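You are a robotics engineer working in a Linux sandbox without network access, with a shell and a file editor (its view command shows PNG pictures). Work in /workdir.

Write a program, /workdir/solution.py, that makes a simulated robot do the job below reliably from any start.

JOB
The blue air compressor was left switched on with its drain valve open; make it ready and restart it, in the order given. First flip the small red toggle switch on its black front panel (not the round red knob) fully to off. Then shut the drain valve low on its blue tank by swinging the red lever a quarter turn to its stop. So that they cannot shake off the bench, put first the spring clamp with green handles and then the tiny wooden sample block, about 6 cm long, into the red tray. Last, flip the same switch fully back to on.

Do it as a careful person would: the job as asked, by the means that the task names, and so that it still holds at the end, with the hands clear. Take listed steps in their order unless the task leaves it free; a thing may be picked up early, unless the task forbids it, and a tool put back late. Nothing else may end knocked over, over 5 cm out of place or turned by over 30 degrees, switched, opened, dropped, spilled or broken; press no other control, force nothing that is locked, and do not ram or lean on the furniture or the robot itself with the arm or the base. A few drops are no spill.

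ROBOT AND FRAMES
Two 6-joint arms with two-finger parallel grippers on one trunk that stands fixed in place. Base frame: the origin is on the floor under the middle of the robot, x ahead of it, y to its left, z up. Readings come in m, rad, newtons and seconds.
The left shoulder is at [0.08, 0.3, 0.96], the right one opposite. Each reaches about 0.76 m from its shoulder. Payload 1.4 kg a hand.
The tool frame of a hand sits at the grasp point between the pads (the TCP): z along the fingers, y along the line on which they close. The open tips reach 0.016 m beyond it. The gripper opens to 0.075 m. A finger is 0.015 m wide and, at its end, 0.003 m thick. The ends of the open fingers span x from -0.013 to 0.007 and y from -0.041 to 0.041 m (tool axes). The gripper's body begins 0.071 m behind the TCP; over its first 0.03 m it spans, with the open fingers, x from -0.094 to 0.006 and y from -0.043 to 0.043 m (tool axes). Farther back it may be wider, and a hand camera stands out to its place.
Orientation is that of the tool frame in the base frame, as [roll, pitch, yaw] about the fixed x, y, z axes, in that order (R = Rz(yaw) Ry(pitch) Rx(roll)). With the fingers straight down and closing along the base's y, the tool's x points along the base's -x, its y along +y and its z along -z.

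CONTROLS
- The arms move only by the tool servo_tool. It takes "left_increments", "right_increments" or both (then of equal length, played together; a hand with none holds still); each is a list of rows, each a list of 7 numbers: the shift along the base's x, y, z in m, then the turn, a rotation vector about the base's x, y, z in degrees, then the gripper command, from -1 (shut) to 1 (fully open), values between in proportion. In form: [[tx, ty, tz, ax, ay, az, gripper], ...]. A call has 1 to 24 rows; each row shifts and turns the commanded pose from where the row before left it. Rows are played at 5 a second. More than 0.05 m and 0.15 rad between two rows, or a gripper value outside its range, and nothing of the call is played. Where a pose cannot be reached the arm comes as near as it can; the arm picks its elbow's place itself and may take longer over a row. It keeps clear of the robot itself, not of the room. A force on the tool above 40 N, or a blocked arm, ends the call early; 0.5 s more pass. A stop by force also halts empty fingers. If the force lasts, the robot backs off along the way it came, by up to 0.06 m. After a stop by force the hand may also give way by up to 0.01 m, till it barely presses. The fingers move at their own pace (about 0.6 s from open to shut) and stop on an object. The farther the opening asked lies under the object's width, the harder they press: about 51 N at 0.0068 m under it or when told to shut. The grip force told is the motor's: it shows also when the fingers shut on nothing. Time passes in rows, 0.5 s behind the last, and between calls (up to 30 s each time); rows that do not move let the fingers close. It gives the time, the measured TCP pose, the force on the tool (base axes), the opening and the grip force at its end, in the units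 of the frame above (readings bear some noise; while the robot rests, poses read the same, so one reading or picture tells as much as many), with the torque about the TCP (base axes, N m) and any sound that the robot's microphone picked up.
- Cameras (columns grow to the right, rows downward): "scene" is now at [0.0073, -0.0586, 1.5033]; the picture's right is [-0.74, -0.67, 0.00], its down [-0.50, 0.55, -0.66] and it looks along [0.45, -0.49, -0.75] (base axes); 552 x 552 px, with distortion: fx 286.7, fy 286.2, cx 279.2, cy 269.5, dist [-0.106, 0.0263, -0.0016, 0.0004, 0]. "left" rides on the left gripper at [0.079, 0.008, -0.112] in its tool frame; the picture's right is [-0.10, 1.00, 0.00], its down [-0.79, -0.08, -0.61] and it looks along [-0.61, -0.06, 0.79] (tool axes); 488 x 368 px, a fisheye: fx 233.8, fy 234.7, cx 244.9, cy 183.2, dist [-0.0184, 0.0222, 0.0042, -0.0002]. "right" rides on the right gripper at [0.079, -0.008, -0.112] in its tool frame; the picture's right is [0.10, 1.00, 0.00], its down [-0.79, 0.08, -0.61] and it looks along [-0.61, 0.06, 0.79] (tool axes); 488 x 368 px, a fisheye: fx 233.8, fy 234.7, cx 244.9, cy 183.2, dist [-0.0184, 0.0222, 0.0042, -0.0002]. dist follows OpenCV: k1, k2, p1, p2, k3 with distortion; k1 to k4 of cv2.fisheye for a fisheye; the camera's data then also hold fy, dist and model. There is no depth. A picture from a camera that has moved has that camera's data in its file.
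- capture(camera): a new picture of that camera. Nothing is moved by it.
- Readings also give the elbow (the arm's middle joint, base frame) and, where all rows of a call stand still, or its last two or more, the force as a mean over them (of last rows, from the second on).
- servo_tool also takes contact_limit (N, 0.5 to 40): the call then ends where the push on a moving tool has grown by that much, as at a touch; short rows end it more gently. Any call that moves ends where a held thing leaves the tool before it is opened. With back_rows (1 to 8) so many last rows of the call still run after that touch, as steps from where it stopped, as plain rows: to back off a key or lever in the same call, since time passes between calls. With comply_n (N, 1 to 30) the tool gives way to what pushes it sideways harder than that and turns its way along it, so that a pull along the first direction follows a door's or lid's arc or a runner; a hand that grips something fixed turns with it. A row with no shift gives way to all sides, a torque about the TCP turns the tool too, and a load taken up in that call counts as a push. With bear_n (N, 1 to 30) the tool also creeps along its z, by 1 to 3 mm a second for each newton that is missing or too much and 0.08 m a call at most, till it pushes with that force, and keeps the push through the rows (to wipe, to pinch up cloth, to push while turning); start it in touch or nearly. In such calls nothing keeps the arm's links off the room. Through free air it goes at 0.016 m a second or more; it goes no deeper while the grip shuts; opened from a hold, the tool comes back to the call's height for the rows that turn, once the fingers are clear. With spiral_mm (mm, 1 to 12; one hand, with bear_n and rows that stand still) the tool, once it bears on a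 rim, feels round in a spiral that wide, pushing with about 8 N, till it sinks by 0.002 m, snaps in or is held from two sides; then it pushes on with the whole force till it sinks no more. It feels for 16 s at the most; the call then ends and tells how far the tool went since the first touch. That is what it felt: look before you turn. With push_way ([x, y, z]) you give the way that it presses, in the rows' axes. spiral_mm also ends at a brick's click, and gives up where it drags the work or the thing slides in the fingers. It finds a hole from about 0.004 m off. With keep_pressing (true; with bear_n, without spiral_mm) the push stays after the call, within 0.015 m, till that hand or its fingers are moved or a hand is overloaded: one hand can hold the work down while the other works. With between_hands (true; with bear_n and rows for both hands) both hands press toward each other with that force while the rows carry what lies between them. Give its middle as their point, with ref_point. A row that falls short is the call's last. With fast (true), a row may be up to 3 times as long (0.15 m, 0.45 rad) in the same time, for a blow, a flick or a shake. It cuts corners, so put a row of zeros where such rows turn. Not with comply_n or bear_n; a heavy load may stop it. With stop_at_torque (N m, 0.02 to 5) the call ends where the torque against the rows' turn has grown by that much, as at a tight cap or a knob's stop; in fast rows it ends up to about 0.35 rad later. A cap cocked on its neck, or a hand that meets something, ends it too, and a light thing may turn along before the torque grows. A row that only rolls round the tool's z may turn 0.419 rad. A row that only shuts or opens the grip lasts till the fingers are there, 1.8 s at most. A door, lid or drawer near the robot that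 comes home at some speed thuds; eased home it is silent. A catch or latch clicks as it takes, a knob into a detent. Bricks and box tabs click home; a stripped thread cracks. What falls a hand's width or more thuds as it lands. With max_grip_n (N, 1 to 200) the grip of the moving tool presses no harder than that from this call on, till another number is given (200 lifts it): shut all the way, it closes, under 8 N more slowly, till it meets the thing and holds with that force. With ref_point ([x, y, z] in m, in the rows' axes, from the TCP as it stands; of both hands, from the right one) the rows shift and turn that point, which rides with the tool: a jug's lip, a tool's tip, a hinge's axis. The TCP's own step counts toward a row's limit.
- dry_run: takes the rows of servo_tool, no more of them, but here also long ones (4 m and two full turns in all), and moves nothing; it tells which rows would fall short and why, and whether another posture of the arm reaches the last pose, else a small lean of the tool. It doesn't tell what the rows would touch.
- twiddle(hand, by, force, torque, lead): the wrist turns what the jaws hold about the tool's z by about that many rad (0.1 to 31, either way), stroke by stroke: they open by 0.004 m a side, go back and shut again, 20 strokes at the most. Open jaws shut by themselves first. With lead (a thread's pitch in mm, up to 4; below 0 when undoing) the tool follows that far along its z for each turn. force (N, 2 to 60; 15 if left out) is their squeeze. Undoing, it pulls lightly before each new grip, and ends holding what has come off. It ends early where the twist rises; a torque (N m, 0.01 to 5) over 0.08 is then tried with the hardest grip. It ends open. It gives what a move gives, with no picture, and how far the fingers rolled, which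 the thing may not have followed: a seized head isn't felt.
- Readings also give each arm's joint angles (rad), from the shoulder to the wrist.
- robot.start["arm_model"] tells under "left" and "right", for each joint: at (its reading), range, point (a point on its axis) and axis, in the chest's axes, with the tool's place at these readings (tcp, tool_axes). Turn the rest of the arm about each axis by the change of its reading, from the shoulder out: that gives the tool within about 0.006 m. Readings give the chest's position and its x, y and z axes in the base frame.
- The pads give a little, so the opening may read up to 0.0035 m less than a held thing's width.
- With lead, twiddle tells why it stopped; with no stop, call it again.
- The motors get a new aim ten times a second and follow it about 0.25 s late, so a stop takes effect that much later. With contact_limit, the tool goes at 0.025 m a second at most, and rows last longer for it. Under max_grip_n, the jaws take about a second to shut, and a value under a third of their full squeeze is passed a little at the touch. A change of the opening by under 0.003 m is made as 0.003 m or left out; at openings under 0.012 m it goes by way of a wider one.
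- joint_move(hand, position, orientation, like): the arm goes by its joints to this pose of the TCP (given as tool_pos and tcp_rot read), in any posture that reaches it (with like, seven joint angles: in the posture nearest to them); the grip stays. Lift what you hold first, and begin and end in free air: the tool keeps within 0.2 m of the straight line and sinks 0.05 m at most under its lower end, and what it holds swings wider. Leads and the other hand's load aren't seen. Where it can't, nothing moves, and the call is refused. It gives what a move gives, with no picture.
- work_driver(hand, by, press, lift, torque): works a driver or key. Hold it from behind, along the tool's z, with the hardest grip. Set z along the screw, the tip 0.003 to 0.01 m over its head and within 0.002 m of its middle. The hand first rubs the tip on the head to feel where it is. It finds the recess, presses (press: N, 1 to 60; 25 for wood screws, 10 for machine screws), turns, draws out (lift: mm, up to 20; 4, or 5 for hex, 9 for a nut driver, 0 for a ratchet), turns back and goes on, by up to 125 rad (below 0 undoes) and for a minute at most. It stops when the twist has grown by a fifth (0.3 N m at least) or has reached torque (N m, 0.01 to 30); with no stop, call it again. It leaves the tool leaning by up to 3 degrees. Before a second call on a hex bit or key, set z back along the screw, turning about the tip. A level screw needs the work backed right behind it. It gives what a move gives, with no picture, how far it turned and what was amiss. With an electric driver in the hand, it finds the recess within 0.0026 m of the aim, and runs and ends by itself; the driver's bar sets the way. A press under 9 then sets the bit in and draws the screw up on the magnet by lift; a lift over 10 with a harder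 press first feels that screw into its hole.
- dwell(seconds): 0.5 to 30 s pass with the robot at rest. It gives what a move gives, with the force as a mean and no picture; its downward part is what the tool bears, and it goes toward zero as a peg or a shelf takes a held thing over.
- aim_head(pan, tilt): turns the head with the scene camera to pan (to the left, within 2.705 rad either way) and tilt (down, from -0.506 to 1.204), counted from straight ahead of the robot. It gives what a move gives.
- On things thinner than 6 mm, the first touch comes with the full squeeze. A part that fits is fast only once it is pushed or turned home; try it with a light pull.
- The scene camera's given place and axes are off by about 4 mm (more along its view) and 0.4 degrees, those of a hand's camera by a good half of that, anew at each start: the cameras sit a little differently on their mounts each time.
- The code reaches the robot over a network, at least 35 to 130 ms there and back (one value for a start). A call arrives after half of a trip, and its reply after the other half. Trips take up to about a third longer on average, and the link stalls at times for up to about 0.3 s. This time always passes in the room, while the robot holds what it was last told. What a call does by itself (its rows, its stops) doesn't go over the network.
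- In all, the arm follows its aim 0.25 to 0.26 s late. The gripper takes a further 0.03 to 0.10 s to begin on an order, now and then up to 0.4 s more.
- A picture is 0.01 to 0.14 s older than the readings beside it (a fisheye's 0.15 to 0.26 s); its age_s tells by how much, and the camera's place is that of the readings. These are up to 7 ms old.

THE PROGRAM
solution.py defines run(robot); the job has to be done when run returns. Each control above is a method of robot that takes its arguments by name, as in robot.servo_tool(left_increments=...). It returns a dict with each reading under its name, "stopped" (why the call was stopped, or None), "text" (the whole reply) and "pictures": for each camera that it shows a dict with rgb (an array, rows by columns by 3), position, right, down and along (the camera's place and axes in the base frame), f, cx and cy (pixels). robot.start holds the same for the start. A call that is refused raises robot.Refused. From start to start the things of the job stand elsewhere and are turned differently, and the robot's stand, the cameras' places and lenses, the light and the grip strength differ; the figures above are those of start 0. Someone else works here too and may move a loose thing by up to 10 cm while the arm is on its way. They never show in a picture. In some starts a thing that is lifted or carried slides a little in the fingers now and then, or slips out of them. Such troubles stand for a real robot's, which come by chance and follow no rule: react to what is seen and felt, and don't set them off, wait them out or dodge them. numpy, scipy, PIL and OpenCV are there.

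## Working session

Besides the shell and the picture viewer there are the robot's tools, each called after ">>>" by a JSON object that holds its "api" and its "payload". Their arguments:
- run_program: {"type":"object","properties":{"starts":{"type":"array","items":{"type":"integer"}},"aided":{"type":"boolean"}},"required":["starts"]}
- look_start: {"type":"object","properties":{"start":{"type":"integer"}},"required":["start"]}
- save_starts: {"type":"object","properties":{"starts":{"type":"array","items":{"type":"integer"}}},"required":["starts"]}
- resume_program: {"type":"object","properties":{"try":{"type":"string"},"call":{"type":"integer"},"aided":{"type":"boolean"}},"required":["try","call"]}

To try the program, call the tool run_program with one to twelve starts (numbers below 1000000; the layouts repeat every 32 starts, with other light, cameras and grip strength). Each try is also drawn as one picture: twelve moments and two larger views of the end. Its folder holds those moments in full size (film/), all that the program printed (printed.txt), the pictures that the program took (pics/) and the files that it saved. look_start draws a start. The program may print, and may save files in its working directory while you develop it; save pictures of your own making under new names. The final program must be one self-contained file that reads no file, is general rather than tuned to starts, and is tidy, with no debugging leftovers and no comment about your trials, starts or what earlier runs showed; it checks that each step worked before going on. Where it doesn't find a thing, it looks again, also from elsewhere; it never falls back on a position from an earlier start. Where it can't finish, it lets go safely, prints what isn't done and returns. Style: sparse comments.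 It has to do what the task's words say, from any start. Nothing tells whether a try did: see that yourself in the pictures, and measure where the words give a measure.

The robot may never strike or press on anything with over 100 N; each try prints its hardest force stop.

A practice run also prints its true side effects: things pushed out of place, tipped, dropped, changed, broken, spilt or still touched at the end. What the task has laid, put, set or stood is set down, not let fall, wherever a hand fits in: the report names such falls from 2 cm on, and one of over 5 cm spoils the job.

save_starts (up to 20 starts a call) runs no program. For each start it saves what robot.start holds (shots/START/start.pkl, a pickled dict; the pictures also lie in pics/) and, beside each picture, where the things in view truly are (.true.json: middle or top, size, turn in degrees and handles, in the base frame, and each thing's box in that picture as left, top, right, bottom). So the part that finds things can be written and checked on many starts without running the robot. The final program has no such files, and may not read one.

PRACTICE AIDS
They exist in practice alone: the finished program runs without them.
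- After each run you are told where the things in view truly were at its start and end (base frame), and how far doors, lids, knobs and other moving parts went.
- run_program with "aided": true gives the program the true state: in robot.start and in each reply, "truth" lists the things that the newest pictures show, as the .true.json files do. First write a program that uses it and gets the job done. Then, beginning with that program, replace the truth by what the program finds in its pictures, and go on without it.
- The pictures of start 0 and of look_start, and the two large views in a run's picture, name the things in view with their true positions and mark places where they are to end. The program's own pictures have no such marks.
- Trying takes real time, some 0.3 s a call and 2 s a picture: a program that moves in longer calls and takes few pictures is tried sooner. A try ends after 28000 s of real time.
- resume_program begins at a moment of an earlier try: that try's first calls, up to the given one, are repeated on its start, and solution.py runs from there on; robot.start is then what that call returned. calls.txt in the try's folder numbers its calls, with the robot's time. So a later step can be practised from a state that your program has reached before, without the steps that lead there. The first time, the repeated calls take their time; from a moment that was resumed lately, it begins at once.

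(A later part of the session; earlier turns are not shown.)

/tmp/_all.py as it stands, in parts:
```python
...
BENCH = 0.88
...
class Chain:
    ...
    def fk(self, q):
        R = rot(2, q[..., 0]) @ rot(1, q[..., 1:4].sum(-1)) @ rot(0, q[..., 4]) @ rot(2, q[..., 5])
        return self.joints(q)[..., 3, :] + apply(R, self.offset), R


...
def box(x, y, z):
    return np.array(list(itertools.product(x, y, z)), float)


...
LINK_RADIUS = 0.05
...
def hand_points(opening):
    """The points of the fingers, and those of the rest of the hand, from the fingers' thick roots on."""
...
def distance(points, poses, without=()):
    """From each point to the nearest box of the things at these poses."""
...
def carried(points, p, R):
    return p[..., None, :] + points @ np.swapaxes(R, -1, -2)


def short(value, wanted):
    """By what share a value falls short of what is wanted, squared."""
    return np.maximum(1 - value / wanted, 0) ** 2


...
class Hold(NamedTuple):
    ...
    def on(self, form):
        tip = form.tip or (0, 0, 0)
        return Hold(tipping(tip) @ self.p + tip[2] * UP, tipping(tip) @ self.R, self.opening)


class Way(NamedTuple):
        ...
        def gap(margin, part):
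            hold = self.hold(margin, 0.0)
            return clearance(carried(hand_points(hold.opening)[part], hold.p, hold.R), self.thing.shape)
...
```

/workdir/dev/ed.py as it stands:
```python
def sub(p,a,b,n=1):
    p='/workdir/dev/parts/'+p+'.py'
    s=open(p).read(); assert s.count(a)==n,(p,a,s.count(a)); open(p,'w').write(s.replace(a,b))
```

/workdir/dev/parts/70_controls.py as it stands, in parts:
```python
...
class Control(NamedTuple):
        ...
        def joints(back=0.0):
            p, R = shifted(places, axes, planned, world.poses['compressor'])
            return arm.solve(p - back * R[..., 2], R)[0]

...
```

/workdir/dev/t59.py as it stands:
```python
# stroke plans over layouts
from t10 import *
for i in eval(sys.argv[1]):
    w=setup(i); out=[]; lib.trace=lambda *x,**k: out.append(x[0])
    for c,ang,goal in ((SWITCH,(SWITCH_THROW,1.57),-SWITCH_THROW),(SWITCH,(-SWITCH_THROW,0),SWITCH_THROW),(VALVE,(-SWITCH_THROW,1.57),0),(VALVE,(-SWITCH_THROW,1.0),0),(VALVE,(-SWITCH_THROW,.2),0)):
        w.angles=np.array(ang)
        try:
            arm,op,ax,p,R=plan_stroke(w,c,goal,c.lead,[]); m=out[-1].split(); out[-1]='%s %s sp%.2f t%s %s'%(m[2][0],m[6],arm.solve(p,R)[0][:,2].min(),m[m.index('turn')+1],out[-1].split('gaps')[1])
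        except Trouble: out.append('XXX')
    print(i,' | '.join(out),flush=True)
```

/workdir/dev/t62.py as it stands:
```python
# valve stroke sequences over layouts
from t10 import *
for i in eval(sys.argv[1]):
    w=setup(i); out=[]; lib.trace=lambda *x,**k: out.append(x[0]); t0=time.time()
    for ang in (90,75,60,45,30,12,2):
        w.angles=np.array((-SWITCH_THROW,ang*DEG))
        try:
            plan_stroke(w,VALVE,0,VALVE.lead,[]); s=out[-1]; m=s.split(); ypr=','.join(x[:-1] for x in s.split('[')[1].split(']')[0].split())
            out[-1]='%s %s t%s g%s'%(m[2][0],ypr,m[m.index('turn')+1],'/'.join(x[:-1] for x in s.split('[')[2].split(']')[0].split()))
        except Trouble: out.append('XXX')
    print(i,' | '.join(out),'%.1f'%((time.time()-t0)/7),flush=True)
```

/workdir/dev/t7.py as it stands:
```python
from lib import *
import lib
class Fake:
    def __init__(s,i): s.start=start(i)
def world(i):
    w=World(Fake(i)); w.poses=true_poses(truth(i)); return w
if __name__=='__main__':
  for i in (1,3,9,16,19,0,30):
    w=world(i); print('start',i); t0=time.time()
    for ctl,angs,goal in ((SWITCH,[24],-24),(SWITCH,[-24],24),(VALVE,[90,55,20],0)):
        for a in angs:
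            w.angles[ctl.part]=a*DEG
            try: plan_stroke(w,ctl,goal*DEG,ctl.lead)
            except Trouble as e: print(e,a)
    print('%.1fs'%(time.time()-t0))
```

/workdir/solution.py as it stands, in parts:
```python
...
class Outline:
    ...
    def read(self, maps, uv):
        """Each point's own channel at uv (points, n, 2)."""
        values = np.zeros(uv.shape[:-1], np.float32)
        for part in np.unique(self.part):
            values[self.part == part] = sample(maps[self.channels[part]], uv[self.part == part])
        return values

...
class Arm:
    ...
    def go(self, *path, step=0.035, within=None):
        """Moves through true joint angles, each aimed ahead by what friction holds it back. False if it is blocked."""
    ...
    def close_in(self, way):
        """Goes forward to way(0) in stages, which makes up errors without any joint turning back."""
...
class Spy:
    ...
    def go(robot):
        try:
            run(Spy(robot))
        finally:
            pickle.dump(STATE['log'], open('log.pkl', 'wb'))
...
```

```bash
cd /workdir/dev && (timeout 570 python t10.py "range(16)" > /tmp/t10_new_a.txt 2>&1 & timeout 570 python t10.py "range(16,32)" > /tmp/t10_new_b.txt 2>&1; wait); cat /tmp/t10_old_?.txt | sed 's/ look.*//' > /tmp/o.txt; cat /tmp/t10_new_?.txt | sed 's/ look.*//' > /tmp/n.txt; python - <<'EOF'
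import re
for a,b in zip(open('/tmp/o.txt'),open('/tmp/n.txt')):
    k=lambda s: re.sub(r'pick \S+| [fr] -?\d+','',s)
    if k(a)!=k(b): print('OLD',a.strip()); print('NEW',b.strip())
EOF
```

```text
OLD 0  | c r pick 0.3 lean 8/0 w41 gap 20 f 12 r 23 | b r pick 0.2 lean 8/0 w30 gap 20 f 12 r 31
NEW 0  | c r pick 0.8 lean 0/-11 w41 gap 22 f 20 r 29 | b r pick 0.7 lean -16/0 w59 gap 24 f 16 r 16
OLD 1  | c l pick 1.2 lean -32/11 w41 gap 30 f 34 r 34 | b l pick 0.7 lean -16/0 w59 gap 14 f 11 r 27
NEW 1  | c l pick 1.2 lean -32/11 w41 gap 23 f 29 r 31 | b l pick 0.7 lean -16/0 w59 gap 17 f 13 r 15
OLD 2  | c r pick 1.9 lean -32/-11 w41 gap 23 f 29 r 28 | b r pick 1.2 lean -8/0 w59 gap 21 f 16 r 33
NEW 2  | c r pick 1.9 lean -32/-11 w41 gap 16 f 22 r 25 | b r pick 1.2 lean -8/0 w59 gap 21 f 17 r 22
OLD 3  | c r pick 1.8 lean -32/11 w41 gap 22 f 11 r 23 | b r pick 0.8 lean -24/0 w59 gap 24 f 16 r 25
NEW 3  | c r pick 2.0 lean -40/-11 w41 gap 16 f 20 r 21 | b r pick 0.8 lean -8/0 w59 gap 21 f 19 r 22
OLD 4  | c l pick 1.9 lean -40/11 w41 gap 23 f 28 r 26 | b l pick 0.9 lean -24/0 w59 gap 21 f 7 r 22
NEW 4  | c r pick 1.9 lean -40/-11 w41 gap 16 f 20 r 21 | b r pick 1.3 lean -16/0 w59 gap 21 f 20 r 21
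OLD 5  | c l pick 1.9 lean -24/0 w9 gap 20 f 15 r 22 | b l pick 1.5 lean -32/0 w30 gap 19 f 6 r 17
NEW 5  | c l pick 2.2 lean -32/0 w9 gap 20 f 29 r 19 | b l pick 1.5 lean -32/0 w30 RELAY | b r pick 0.4 lean -24/0 w30 gap 15 f 22 r 19
OLD 7  | c l pick 0.8 lean 0/-11 w41 gap 25 f 20 r 25 | b l pick 0.4 lean -24/0 w30 gap 18 f 6 r 23
NEW 7  | c l pick 1.9 lean -24/0 w9 gap 16 f 39 r 31 | b l pick 0.7 lean -16/0 w59 gap 19 f 12 r 15
OLD 9  | c r pick 1.0 lean -24/-11 w41 gap 22 f 15 r 32 | b r pick 0.2 lean -8/0 w30 gap 20 f 11 r 29
NEW 9  | c r pick 1.0 lean -24/-11 w41 gap 16 f 24 r 29 | b r pick 0.7 lean -8/0 w59 gap 21 f 20 r 22
OLD 11  | c l pick 1.9 lean -24/0 w9 gap 20 f 15 r 22 | b r pick 1.1 lean -24/0 w30 gap 19 f 13 r 22
NEW 11  | c l pick 2.2 lean -32/0 w9 gap 20 f 29 r 19 | b r pick 0.8 lean -24/0 w59 gap 24 f 16 r 14
OLD 12  | c l pick 0.9 lean -24/-11 w41 gap 20 f 10 r 29 | b l pick 0.5 lean -24/0 w30 gap 19 f 15 r 25
NEW 12  | c l pick 0.9 lean -24/-11 w41 gap 20 f 10 r 21 | b l pick 0.5 lean -24/0 w30 gap 20 f 10 r 17
OLD 13  | c r pick 1.5 lean -24/11 w41 gap 20 f 16 r 23 | b r pick 3.1 lean -16/0 w30 gap 19 f 14 r 27
NEW 13  | c r pick 1.5 lean -24/-11 w41 gap 23 f 31 r 20 | b r pick 2.2 lean -32/0 w59 RELAY | b r pick 0.7 lean -8/0 w59 gap 21 f 19 r 22
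OLD 16  | c r pick 0.3 lean -16/0 w41 gap 23 f 21 r 34 | b r pick 0.7 lean -16/0 w59 gap 21 f 13 r 27
NEW 16  | c r pick 0.3 lean -16/0 w41 gap 21 f 21 r 20 | b r pick 0.9 lean -8/0 w59 gap 21 f 19 r 20
OLD 17  | c l pick 0.8 lean 0/11 w41 gap 20 f 13 r 41 | b l pick 0.7 lean -32/0 w30 gap 28 f 16 r 20
NEW 17  | c l pick 1.0 lean -24/-11 w41 gap 22 f 15 r 23 | b l pick 1.0 lean -24/0 w30 gap 26 f 12 r 19
OLD 18  | c r pick 1.9 lean -24/0 w9 gap 28 f 24 r 23 | b r pick 0.7 lean -8/0 w59 gap 21 f 15 r 33
NEW 18  | c r pick 1.9 lean -24/0 w9 gap 20 f 32 r 26 | b r pick 0.8 lean -32/0 w30 gap 22 f 16 r 20
OLD 20  | c l pick 1.9 lean -24/0 w9 gap 20 f 15 r 22 | b r pick 0.9 lean -24/0 w30 gap 19 f 13 r 22
NEW 20  | c l pick 2.2 lean -32/0 w9 gap 20 f 29 r 19 | b r pick 0.9 lean -24/0 w30 gap 15 f 22 r 19
OLD 21  | c l pick 0.2 lean -8/0 w41 RELAY | c r pick 0.3 lean -16/0 w41 gap 23 f 21 r 34 | b r pick 0.9 lean 0/0 w59 gap 21 f 10 r 39
NEW 21  | c l pick 0.2 lean -8/0 w41 RELAY | c r pick 1.0 lean -24/11 w41 gap 22 f 15 r 23 | b r pick 1.4 lean -24/0 w59 gap 24 f 13 r 23
OLD 22  | c r pick 2.3 lean -32/0 w9 gap 20 f 29 r 19 | b r pick 0.4 lean -24/0 w30 gap 18 f 13 r 22
NEW 22  | c r pick 2.3 lean -32/0 w9 gap 20 f 29 r 19 | b r pick 0.3 lean -16/0 w30 gap 14 f 17 r 21
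OLD 23  | c r pick 1.5 lean -24/-11 w41 gap 22 f 15 r 32 | b r pick 0.2 lean -8/0 w30 gap 20 f 11 r 29
NEW 23  | c r pick 1.5 lean -24/-11 w41 gap 22 f 15 r 23 | b r pick 0.7 lean -8/0 w59 gap 21 f 16 r 17
OLD 24  | c r pick 1.0 lean -24/11 w41 gap 20 f 16 r 23 | b r pick 0.9 lean -16/0 w30 gap 21 f 13 r 27
NEW 24  | c r pick 1.0 lean -24/11 w41 gap 20 f 16 r 23 | b r pick 0.9 lean -16/0 w30 gap 19 f 15 r 16
OLD 25  | c l pick 0.3 lean -16/0 w41 RELAY | c r pick 1.0 lean -24/-11 w41 gap 23 f 31 r 31 | b r pick 0.7 lean -8/0 w59 gap 21 f 13 r 33
NEW 25  | c l pick 0.3 lean -16/0 w41 RELAY | c r pick 1.0 lean -24/-11 w41 gap 16 f 24 r 29 | b r pick 0.7 lean -8/0 w59 gap 21 f 17 r 22
OLD 26  | c l pick 2.2 lean -32/0 w9 gap 20 f 29 r 19 | b l pick 1.1 lean -32/0 w59 gap 20 f 14 r 17
NEW 26  | c l pick 2.2 lean -32/0 w9 gap 20 f 29 r 19 | b l pick 0.3 lean -8/0 w30 RELAY | b r pick 0.4 lean -24/0 w30 gap 15 f 22 r 19
OLD 27  | c l pick 0.7 lean 24/0 w41 RELAY | c r pick 0.8 lean 0/-11 w41 gap 20 f 18 r 28 | b r pick 0.4 lean -24/0 w30 gap 19 f 13 r 22
NEW 27  | c l pick 0.7 lean 24/0 w41 RELAY | c r pick 0.8 lean -8/-11 w41 gap 20 f 16 r 28 | b r pick 0.8 lean -16/0 w30 gap 19 f 15 r 16
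OLD 28  | c l pick 0.4 lean -24/0 w41 RELAY | c r pick 0.9 lean -16/-11 w41 gap 23 f 32 r 38 | b r pick 0.7 lean -8/0 w59 gap 21 f 8 r 33
NEW 28  | c l pick 0.4 lean -24/0 w41 RELAY | c r pick 1.0 lean -24/-11 w41 gap 16 f 24 r 29 | b r pick 0.7 lean -8/0 w59 gap 21 f 17 r 22
OLD 29  | c l pick 0.8 lean 0/0 w41 RELAY | c l pick 1.9 lean -24/0 w9 gap 20 f 15 r 22 | b r pick 0.4 lean -24/0 w30 gap 19 f 13 r 22
NEW 29  | c l pick 0.8 lean 0/0 w41 RELAY | c l pick 2.2 lean -32/0 w9 gap 20 f 29 r 19 | b r pick 0.4 lean -24/0 w30 gap 15 f 22 r 19
OLD 30  | c l pick 0.4 lean -24/0 w41 RELAY | c r pick 0.8 lean -8/-11 w41 gap 20 f 16 r 41 | b r pick 0.9 lean -16/0 w30 gap 21 f 13 r 27
NEW 30  | c l pick 0.4 lean -24/0 w41 RELAY | c r pick 0.9 lean -16/-11 w41 gap 23 f 32 r 37 | b r pick 1.8 lean -8/0 w59 gap 21 f 19 r 22
OLD 31  | c l pick 0.5 lean -24/0 w41 RELAY | c r pick 1.0 lean -24/-11 w41 gap 20 f 13 r 19 | b r pick 1.4 lean -32/0 w59 gap 24 f 16 r 17
NEW 31  | c l pick 0.5 lean -24/0 w41 RELAY | c r pick 1.0 lean -24/-11 w41 gap 20 f 13 r 19 | b r pick 1.9 lean -24/0 w59 gap 24 f 16 r 14
```

```bash
cd /workdir/dev && cat > e8.py <<'EOF'
from ed import sub
sub('40_room', '''    """The points of the fingers, and those of the rest of the hand, from the fingers' thick roots on."""''', '''    """The points of the fingers, of the rest of the hand, and of the fingers' thick roots."""''')
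sub('40_room', """np.vstack([root, root * [1, -1, 1], *map(lattice, rest)])
""", """np.vstack([*map(lattice, rest)]), np.vstack([root, root * [1, -1, 1]])
""")
sub('50_arm', '''        """Clearance of the fingers with the space between them, that of the rest, and the rest's height over the bench."""
        p, R = self.chain.fk(q)
        fingers, rest = hand_points(opening)
        fingers, rest = carried(np.vstack([fingers, *self.load]), p, R), carried(rest, p, R)
        between = carried(box((0,), np.linspace(0.004 - opening / 2, opening / 2 - 0.004, 11), (0.012,)), p, R)
''', '''        """Clearance of the fingers with the space between them, that of the rest, and the height of all but the tips."""
        p, R = self.chain.fk(q)
        fingers, rest, roots = hand_points(opening)
        between = box((0,), np.linspace(0.004 - opening / 2, opening / 2 - 0.004, 11), (0.012,))
        fingers, between, roots, rest = (carried(points, p, R) for points in (np.vstack([fingers, *self.load]), between, roots, rest))
''')
sub('50_arm', '''        gap = [distance(points, poses, without).min(-1) for points in (fingers, between, rest, links)]
        return (np.minimum(gap[0], gap[1] - 0.004), np.minimum(gap[2], gap[3] - LINK_RADIUS),
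                np.minimum(rest[..., 2].min(-1), links[..., 2].min(-1) - LINK_RADIUS) - BENCH)
''', '''        gap = [distance(points, poses, without).min(-1) for points in (fingers, between, roots, rest, links)]
        return (np.min([gap[0], gap[1] - 0.004, gap[2] - 0.003], 0), np.minimum(gap[3], gap[4] - LINK_RADIUS),
                np.concatenate([roots[..., 2], rest[..., 2], links[..., 2] - LINK_RADIUS], -1).min(-1) - BENCH)
''')
sub('70_controls', "3 * short(rest, 0.02) +", "3 * short(rest, 0.025) +")
EOF
python e8.py; (timeout 570 python t10.py "range(16)" > /tmp/t10_new_a.txt 2>&1 & timeout 570 python t10.py "range(16,32)" > /tmp/t10_new_b.txt 2>&1; wait); cat /tmp/t10_new_?.txt | sed 's/ look.*//' > /tmp/n.txt; python - <<'EOF'
import re
for a,b in zip(open('/tmp/o.txt'),open('/tmp/n.txt')):
    k=lambda s: re.sub(r'pick \S+| [fr] -?\d+','',s)
    if k(a)!=k(b): print('OLD',a.strip()); print('NEW',b.strip())
EOF
wc -l /tmp/n.txt
```

```text
OLD 1  | c l pick 1.2 lean -32/11 w41 gap 30 f 34 r 34 | b l pick 0.7 lean -16/0 w59 gap 14 f 11 r 27
NEW 1  | c l pick 1.2 lean -32/11 w41 gap 23 f 28 r 33 | b l pick 0.7 lean -16/0 w59 gap 21 f 8 r 27
OLD 3  | c r pick 1.8 lean -32/11 w41 gap 22 f 11 r 23 | b r pick 0.8 lean -24/0 w59 gap 24 f 16 r 25
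NEW 3  | c r pick 2.0 lean -40/-11 w41 gap 23 f 25 r 23 | b r pick 0.7 lean -8/0 w59 gap 21 f 19 r 33
OLD 4  | c l pick 1.9 lean -40/11 w41 gap 23 f 28 r 26 | b l pick 0.9 lean -24/0 w59 gap 21 f 7 r 22
NEW 4  | c r pick 1.9 lean -40/-11 w41 gap 16 f 18 r 23 | b r pick 1.3 lean -16/0 w59 gap 21 f 18 r 30
OLD 5  | c l pick 1.9 lean -24/0 w9 gap 20 f 15 r 22 | b l pick 1.5 lean -32/0 w30 gap 19 f 6 r 17
NEW 5  | c l pick 2.2 lean -32/0 w9 gap 20 f 19 r 19 | b l pick 1.5 lean -32/0 w30 RELAY | b r pick 0.4 lean -24/0 w30 gap 17 f 10 r 25
OLD 7  | c l pick 0.8 lean 0/-11 w41 gap 25 f 20 r 25 | b l pick 0.4 lean -24/0 w30 gap 18 f 6 r 23
NEW 7  | c l pick 1.0 lean -24/11 w41 gap 14 f 24 r 26 | b l pick 0.7 lean -16/0 w59 gap 19 f 12 r 27
OLD 11  | c l pick 1.9 lean -24/0 w9 gap 20 f 15 r 22 | b r pick 1.1 lean -24/0 w30 gap 19 f 13 r 22
NEW 11  | c l pick 2.2 lean -32/0 w9 gap 20 f 19 r 19 | b r pick 0.8 lean -24/0 w59 gap 24 f 11 r 25
OLD 13  | c r pick 1.5 lean -24/11 w41 gap 20 f 16 r 23 | b r pick 3.1 lean -16/0 w30 gap 19 f 14 r 27
NEW 13  | c r pick 1.8 lean -16/0 w9 gap 20 f 29 r 32 | b r pick 2.4 lean -24/0 w59 gap 24 f 9 r 23
OLD 16  | c r pick 0.3 lean -16/0 w41 gap 23 f 21 r 34 | b r pick 0.7 lean -16/0 w59 gap 21 f 13 r 27
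NEW 16  | c r pick 0.3 lean -16/0 w41 gap 23 f 17 r 34 | b r pick 0.9 lean -8/0 w59 gap 21 f 19 r 33
OLD 17  | c l pick 0.8 lean 0/11 w41 gap 20 f 13 r 41 | b l pick 0.7 lean -32/0 w30 gap 28 f 16 r 20
NEW 17  | c l pick 1.0 lean -24/-11 w41 gap 22 f 15 r 32 | b l pick 1.0 lean -24/0 w30 gap 26 f 12 r 26
OLD 20  | c l pick 1.9 lean -24/0 w9 gap 20 f 15 r 22 | b r pick 0.9 lean -24/0 w30 gap 19 f 13 r 22
NEW 20  | c l pick 1.9 lean -24/0 w9 gap 20 f 8 r 22 | b r pick 0.9 lean -24/0 w30 gap 17 f 10 r 24
OLD 22  | c r pick 2.3 lean -32/0 w9 gap 20 f 29 r 19 | b r pick 0.4 lean -24/0 w30 gap 18 f 13 r 22
NEW 22  | c r pick 2.3 lean -32/0 w9 gap 20 f 19 r 19 | b r pick 0.3 lean -16/0 w30 gap 14 f 17 r 30
OLD 24  | c r pick 1.0 lean -24/11 w41 gap 20 f 16 r 23 | b r pick 0.9 lean -16/0 w30 gap 21 f 13 r 27
NEW 24  | c r pick 1.0 lean -24/11 w41 gap 20 f 16 r 23 | b r pick 0.9 lean -16/0 w30 gap 19 f 13 r 28
OLD 26  | c l pick 2.2 lean -32/0 w9 gap 20 f 29 r 19 | b l pick 1.1 lean -32/0 w59 gap 20 f 14 r 17
NEW 26  | c l pick 0.2 lean 0/0 w41 RELAY | c l pick 1.2 lean -32/11 w41 gap 23 f 28 r 33 | b l pick 0.7 lean -16/0 w59 gap 21 f 8 r 27
OLD 27  | c l pick 0.7 lean 24/0 w41 RELAY | c r pick 0.8 lean 0/-11 w41 gap 20 f 18 r 28 | b r pick 0.4 lean -24/0 w30 gap 19 f 13 r 22
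NEW 27  | c l pick 0.7 lean 24/0 w41 RELAY | c r pick 0.8 lean 0/-11 w41 gap 20 f 17 r 28 | b r pick 0.8 lean -16/0 w30 gap 19 f 13 r 28
OLD 29  | c l pick 0.8 lean 0/0 w41 RELAY | c l pick 1.9 lean -24/0 w9 gap 20 f 15 r 22 | b r pick 0.4 lean -24/0 w30 gap 19 f 13 r 22
NEW 29  | c l pick 0.8 lean 0/0 w41 RELAY | c l pick 1.2 lean -32/11 w41 gap 23 f 28 r 33 | b l pick 0.7 lean -16/0 w59 gap 21 f 8 r 27
OLD 31  | c l pick 0.5 lean -24/0 w41 RELAY | c r pick 1.0 lean -24/-11 w41 gap 20 f 13 r 19 | b r pick 1.4 lean -32/0 w59 gap 24 f 16 r 17
NEW 31  | c l pick 0.5 lean -24/0 w41 RELAY | c r pick 1.0 lean -24/-11 w41 gap 20 f 13 r 19 | b r pick 1.9 lean -24/0 w59 gap 24 f 11 r 25
32 /tmp/n.txt
```

```bash
cd /workdir/dev && (timeout 560 python t62.py "[0,1,5,6,9,16,17]" > /tmp/a.txt 2>&1 & timeout 560 python t62.py "[19,21,28,29,30,31]" > /tmp/b.txt 2>&1; wait); cat /tmp/a.txt /tmp/b.txt;  (timeout 400 python t59.py "range(16)" > /tmp/a.txt 2>&1 & timeout 400 python t59.py "range(16,32)" > /tmp/b.txt 2>&1; wait); cat /tmp/a.txt /tmp/b.txt | cut -d'|' -f1,2 | cut -d' ' -f2- | sed 's/sp[0-9.]*//g' | sort | uniq -c | sort -rn | head -8; grep -c XXX /tmp/a.txt /tmp/b.txt
```

```text
0 r -10,12,-100 t46 g3/14/13 | r -10,12,-100 t40 g3/14/13 | r -15,12,-100 t46 g2/12/13 | r -10,12,-94 t17 g4/17/19 | r -10,16,-82 t23 g3/12/25 | r -10,16,-88 t11 g5/15/26 | r -10,16,-94 t11 g6/15/25 1.2
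1 l -10,12,-100 t46 g3/14/13 | l -10,12,-100 t40 g3/14/13 | l -15,12,-100 t46 g2/12/13 | l -10,12,-94 t17 g4/17/19 | l -10,16,-82 t23 g3/12/25 | l -10,16,-88 t11 g5/15/26 | l -10,16,-94 t11 g6/15/25 1.0
5 l -10,12,-100 t46 g3/14/13 | l -10,12,-100 t40 g3/14/13 | l -15,12,-100 t46 g2/12/13 | l -10,12,-94 t17 g4/17/19 | l -10,16,-82 t23 g3/12/25 | l -10,16,-88 t11 g5/15/26 | l -10,16,-94 t11 g6/15/25 1.0
6 l 0,16,-100 t57 g1/15/18 | l -10,12,-94 t40 g3/12/19 | l -10,12,-94 t29 g3/15/19 | l -10,12,-94 t23 g4/14/19 | l -10,16,-82 t23 g3/12/25 | l -10,16,-88 t11 g5/15/26 | l -10,16,-88 t11 g6/12/26 1.1
9 r 0,12,-100 t46 g4/10/13 | r -5,12,-100 t40 g4/9/13 | r -5,12,-100 t40 g4/9/13 | r -5,12,-94 t17 g5/14/19 | l -10,12,-94 t11 g5/16/20 | r -5,16,-88 t11 g5/13/25 | r -5,16,-88 t11 g6/10/26 0.8
16 l -5,12,-100 t11 g4/15/13 | r -20,8,-88 t46 g5/13/17 | r -20,8,-82 t34 g7/15/17 | r -20,12,-76 t34 g3/15/13 | r -20,12,-70 t17 g5/18/17 | r -20,16,-70 t23 g6/12/15 | r -25,12,-88 t17 g6/19/23 1.3
17 l -10,12,-100 t46 g3/14/13 | l -5,12,-100 t46 g3/12/13 | l -15,12,-100 t46 g2/13/13 | l -10,12,-94 t17 g4/17/19 | l -15,12,-94 t34 g4/7/19 | l -10,16,-82 t11 g4/13/24 | l -10,20,-76 t17 g3/12/25 1.0
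19 l -10,12,-100 t46 g3/14/13 | l -10,12,-100 t40 g3/14/13 | l -15,12,-100 t46 g2/12/13 | l -10,12,-94 t17 g4/17/19 | l -10,16,-82 t23 g3/12/25 | l -10,16,-88 t11 g5/15/26 | l -10,16,-94 t11 g6/15/25 1.5
21 l -10,12,-100 t46 g3/14/13 | l -5,12,-100 t46 g3/12/13 | l -10,12,-94 t29 g3/15/19 | l -10,12,-94 t17 g4/17/19 | l -10,16,-82 t23 g3/12/25 | l -10,16,-88 t11 g5/15/26 | l -10,16,-94 t11 g6/15/25 1.5
28 l -10,12,-100 t46 g3/14/13 | l -10,12,-100 t40 g3/14/13 | l -15,12,-100 t46 g2/12/13 | l -10,12,-94 t17 g4/17/19 | l -10,16,-82 t23 g3/12/25 | l -10,16,-88 t11 g5/15/26 | l -10,16,-94 t11 g6/15/25 0.8
29 l -10,12,-100 t46 g3/14/13 | l -10,12,-100 t40 g3/14/13 | l -15,12,-100 t46 g2/12/13 | l -10,12,-94 t17 g4/17/19 | l -10,16,-82 t23 g3/12/25 | l -10,16,-88 t11 g5/15/26 | l -10,16,-94 t11 g6/15/25 1.0
30 l -10,8,-100 t52 g5/6/8 | l -15,8,-94 t40 g5/8/15 | l -15,8,-94 t40 g5/9/14 | l -15,8,-94 t40 g6/7/14 | l -15,12,-88 t34 g4/9/20 | l -15,16,-76 t17 g5/10/23 | l -15,16,-76 t17 g5/7/20 0.8
31 l 0,12,-100 t46 g4/10/13 | l -5,12,-100 t46 g3/12/13 | l -10,12,-94 t29 g3/15/19 | l -10,12,-94 t23 g4/14/19 | l -10,16,-82 t23 g3/12/25 | l -10,16,-88 t11 g5/15/26 | l -10,16,-88 t11 g6/12/26 0.8
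      6 l 1.02  t17  [ 3. 31. 64.] | l 1.02  t17  [  3.  62. 113.] 
      5 l 1.02  t17  [ 3. 43. 62.] | l 1.13  t11  [  3.  67. 129.] 
      4 l 1.27  t17  [ 2. 48. 68.] | r 1.11  t11  [  3.  67. 129.] 
      2 r 1.42  t11  [ 3. 29. 85.] | r 1.02  t17  [  3.  53. 113.] 
      2 l 1.02  t17  [ 3. 40. 63.] | l 1.02  t17  [  3.  62. 113.] 
      2 l 1.02  t17  [ 3. 39. 63.] | l 1.02  t17  [  3.  62. 113.] 
      2 l 1.02  t17  [ 3. 34. 64.] | l 1.02  t17  [  3.  62. 113.] 
      1 r 1.02  t17  [ 3. 40. 63.] | r 1.02  t17  [  3.  67. 113.] 
/tmp/a.txt:0
/tmp/b.txt:0
```

```bash
cd /workdir/dev && cat > e9.py <<'EOF'
from ed import sub
sub('70_controls', """        arm.go(joints(0.031)[0], within=0.005)
""", """        free = arm.go(joints(0.031)[0], within=0.005)
""")
sub('70_controls', "if not (in_reach and arm.close_in(", "if not (free and in_reach and arm.close_in(")
EOF
grep -q "free = arm.go" parts/70_controls.py || python e9.py; cd .. && python dev/build.py && python -c "import ast;ast.parse(open('solution.py').read())"; grep -n "free" dev/parts/70_controls.py
```

```text
1741 lines
119:        free = arm.go(joints(0.031)[0], within=0.005)
122:        if not (free and in_reach and arm.close_in(lambda back: joints(back)[0])):
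```

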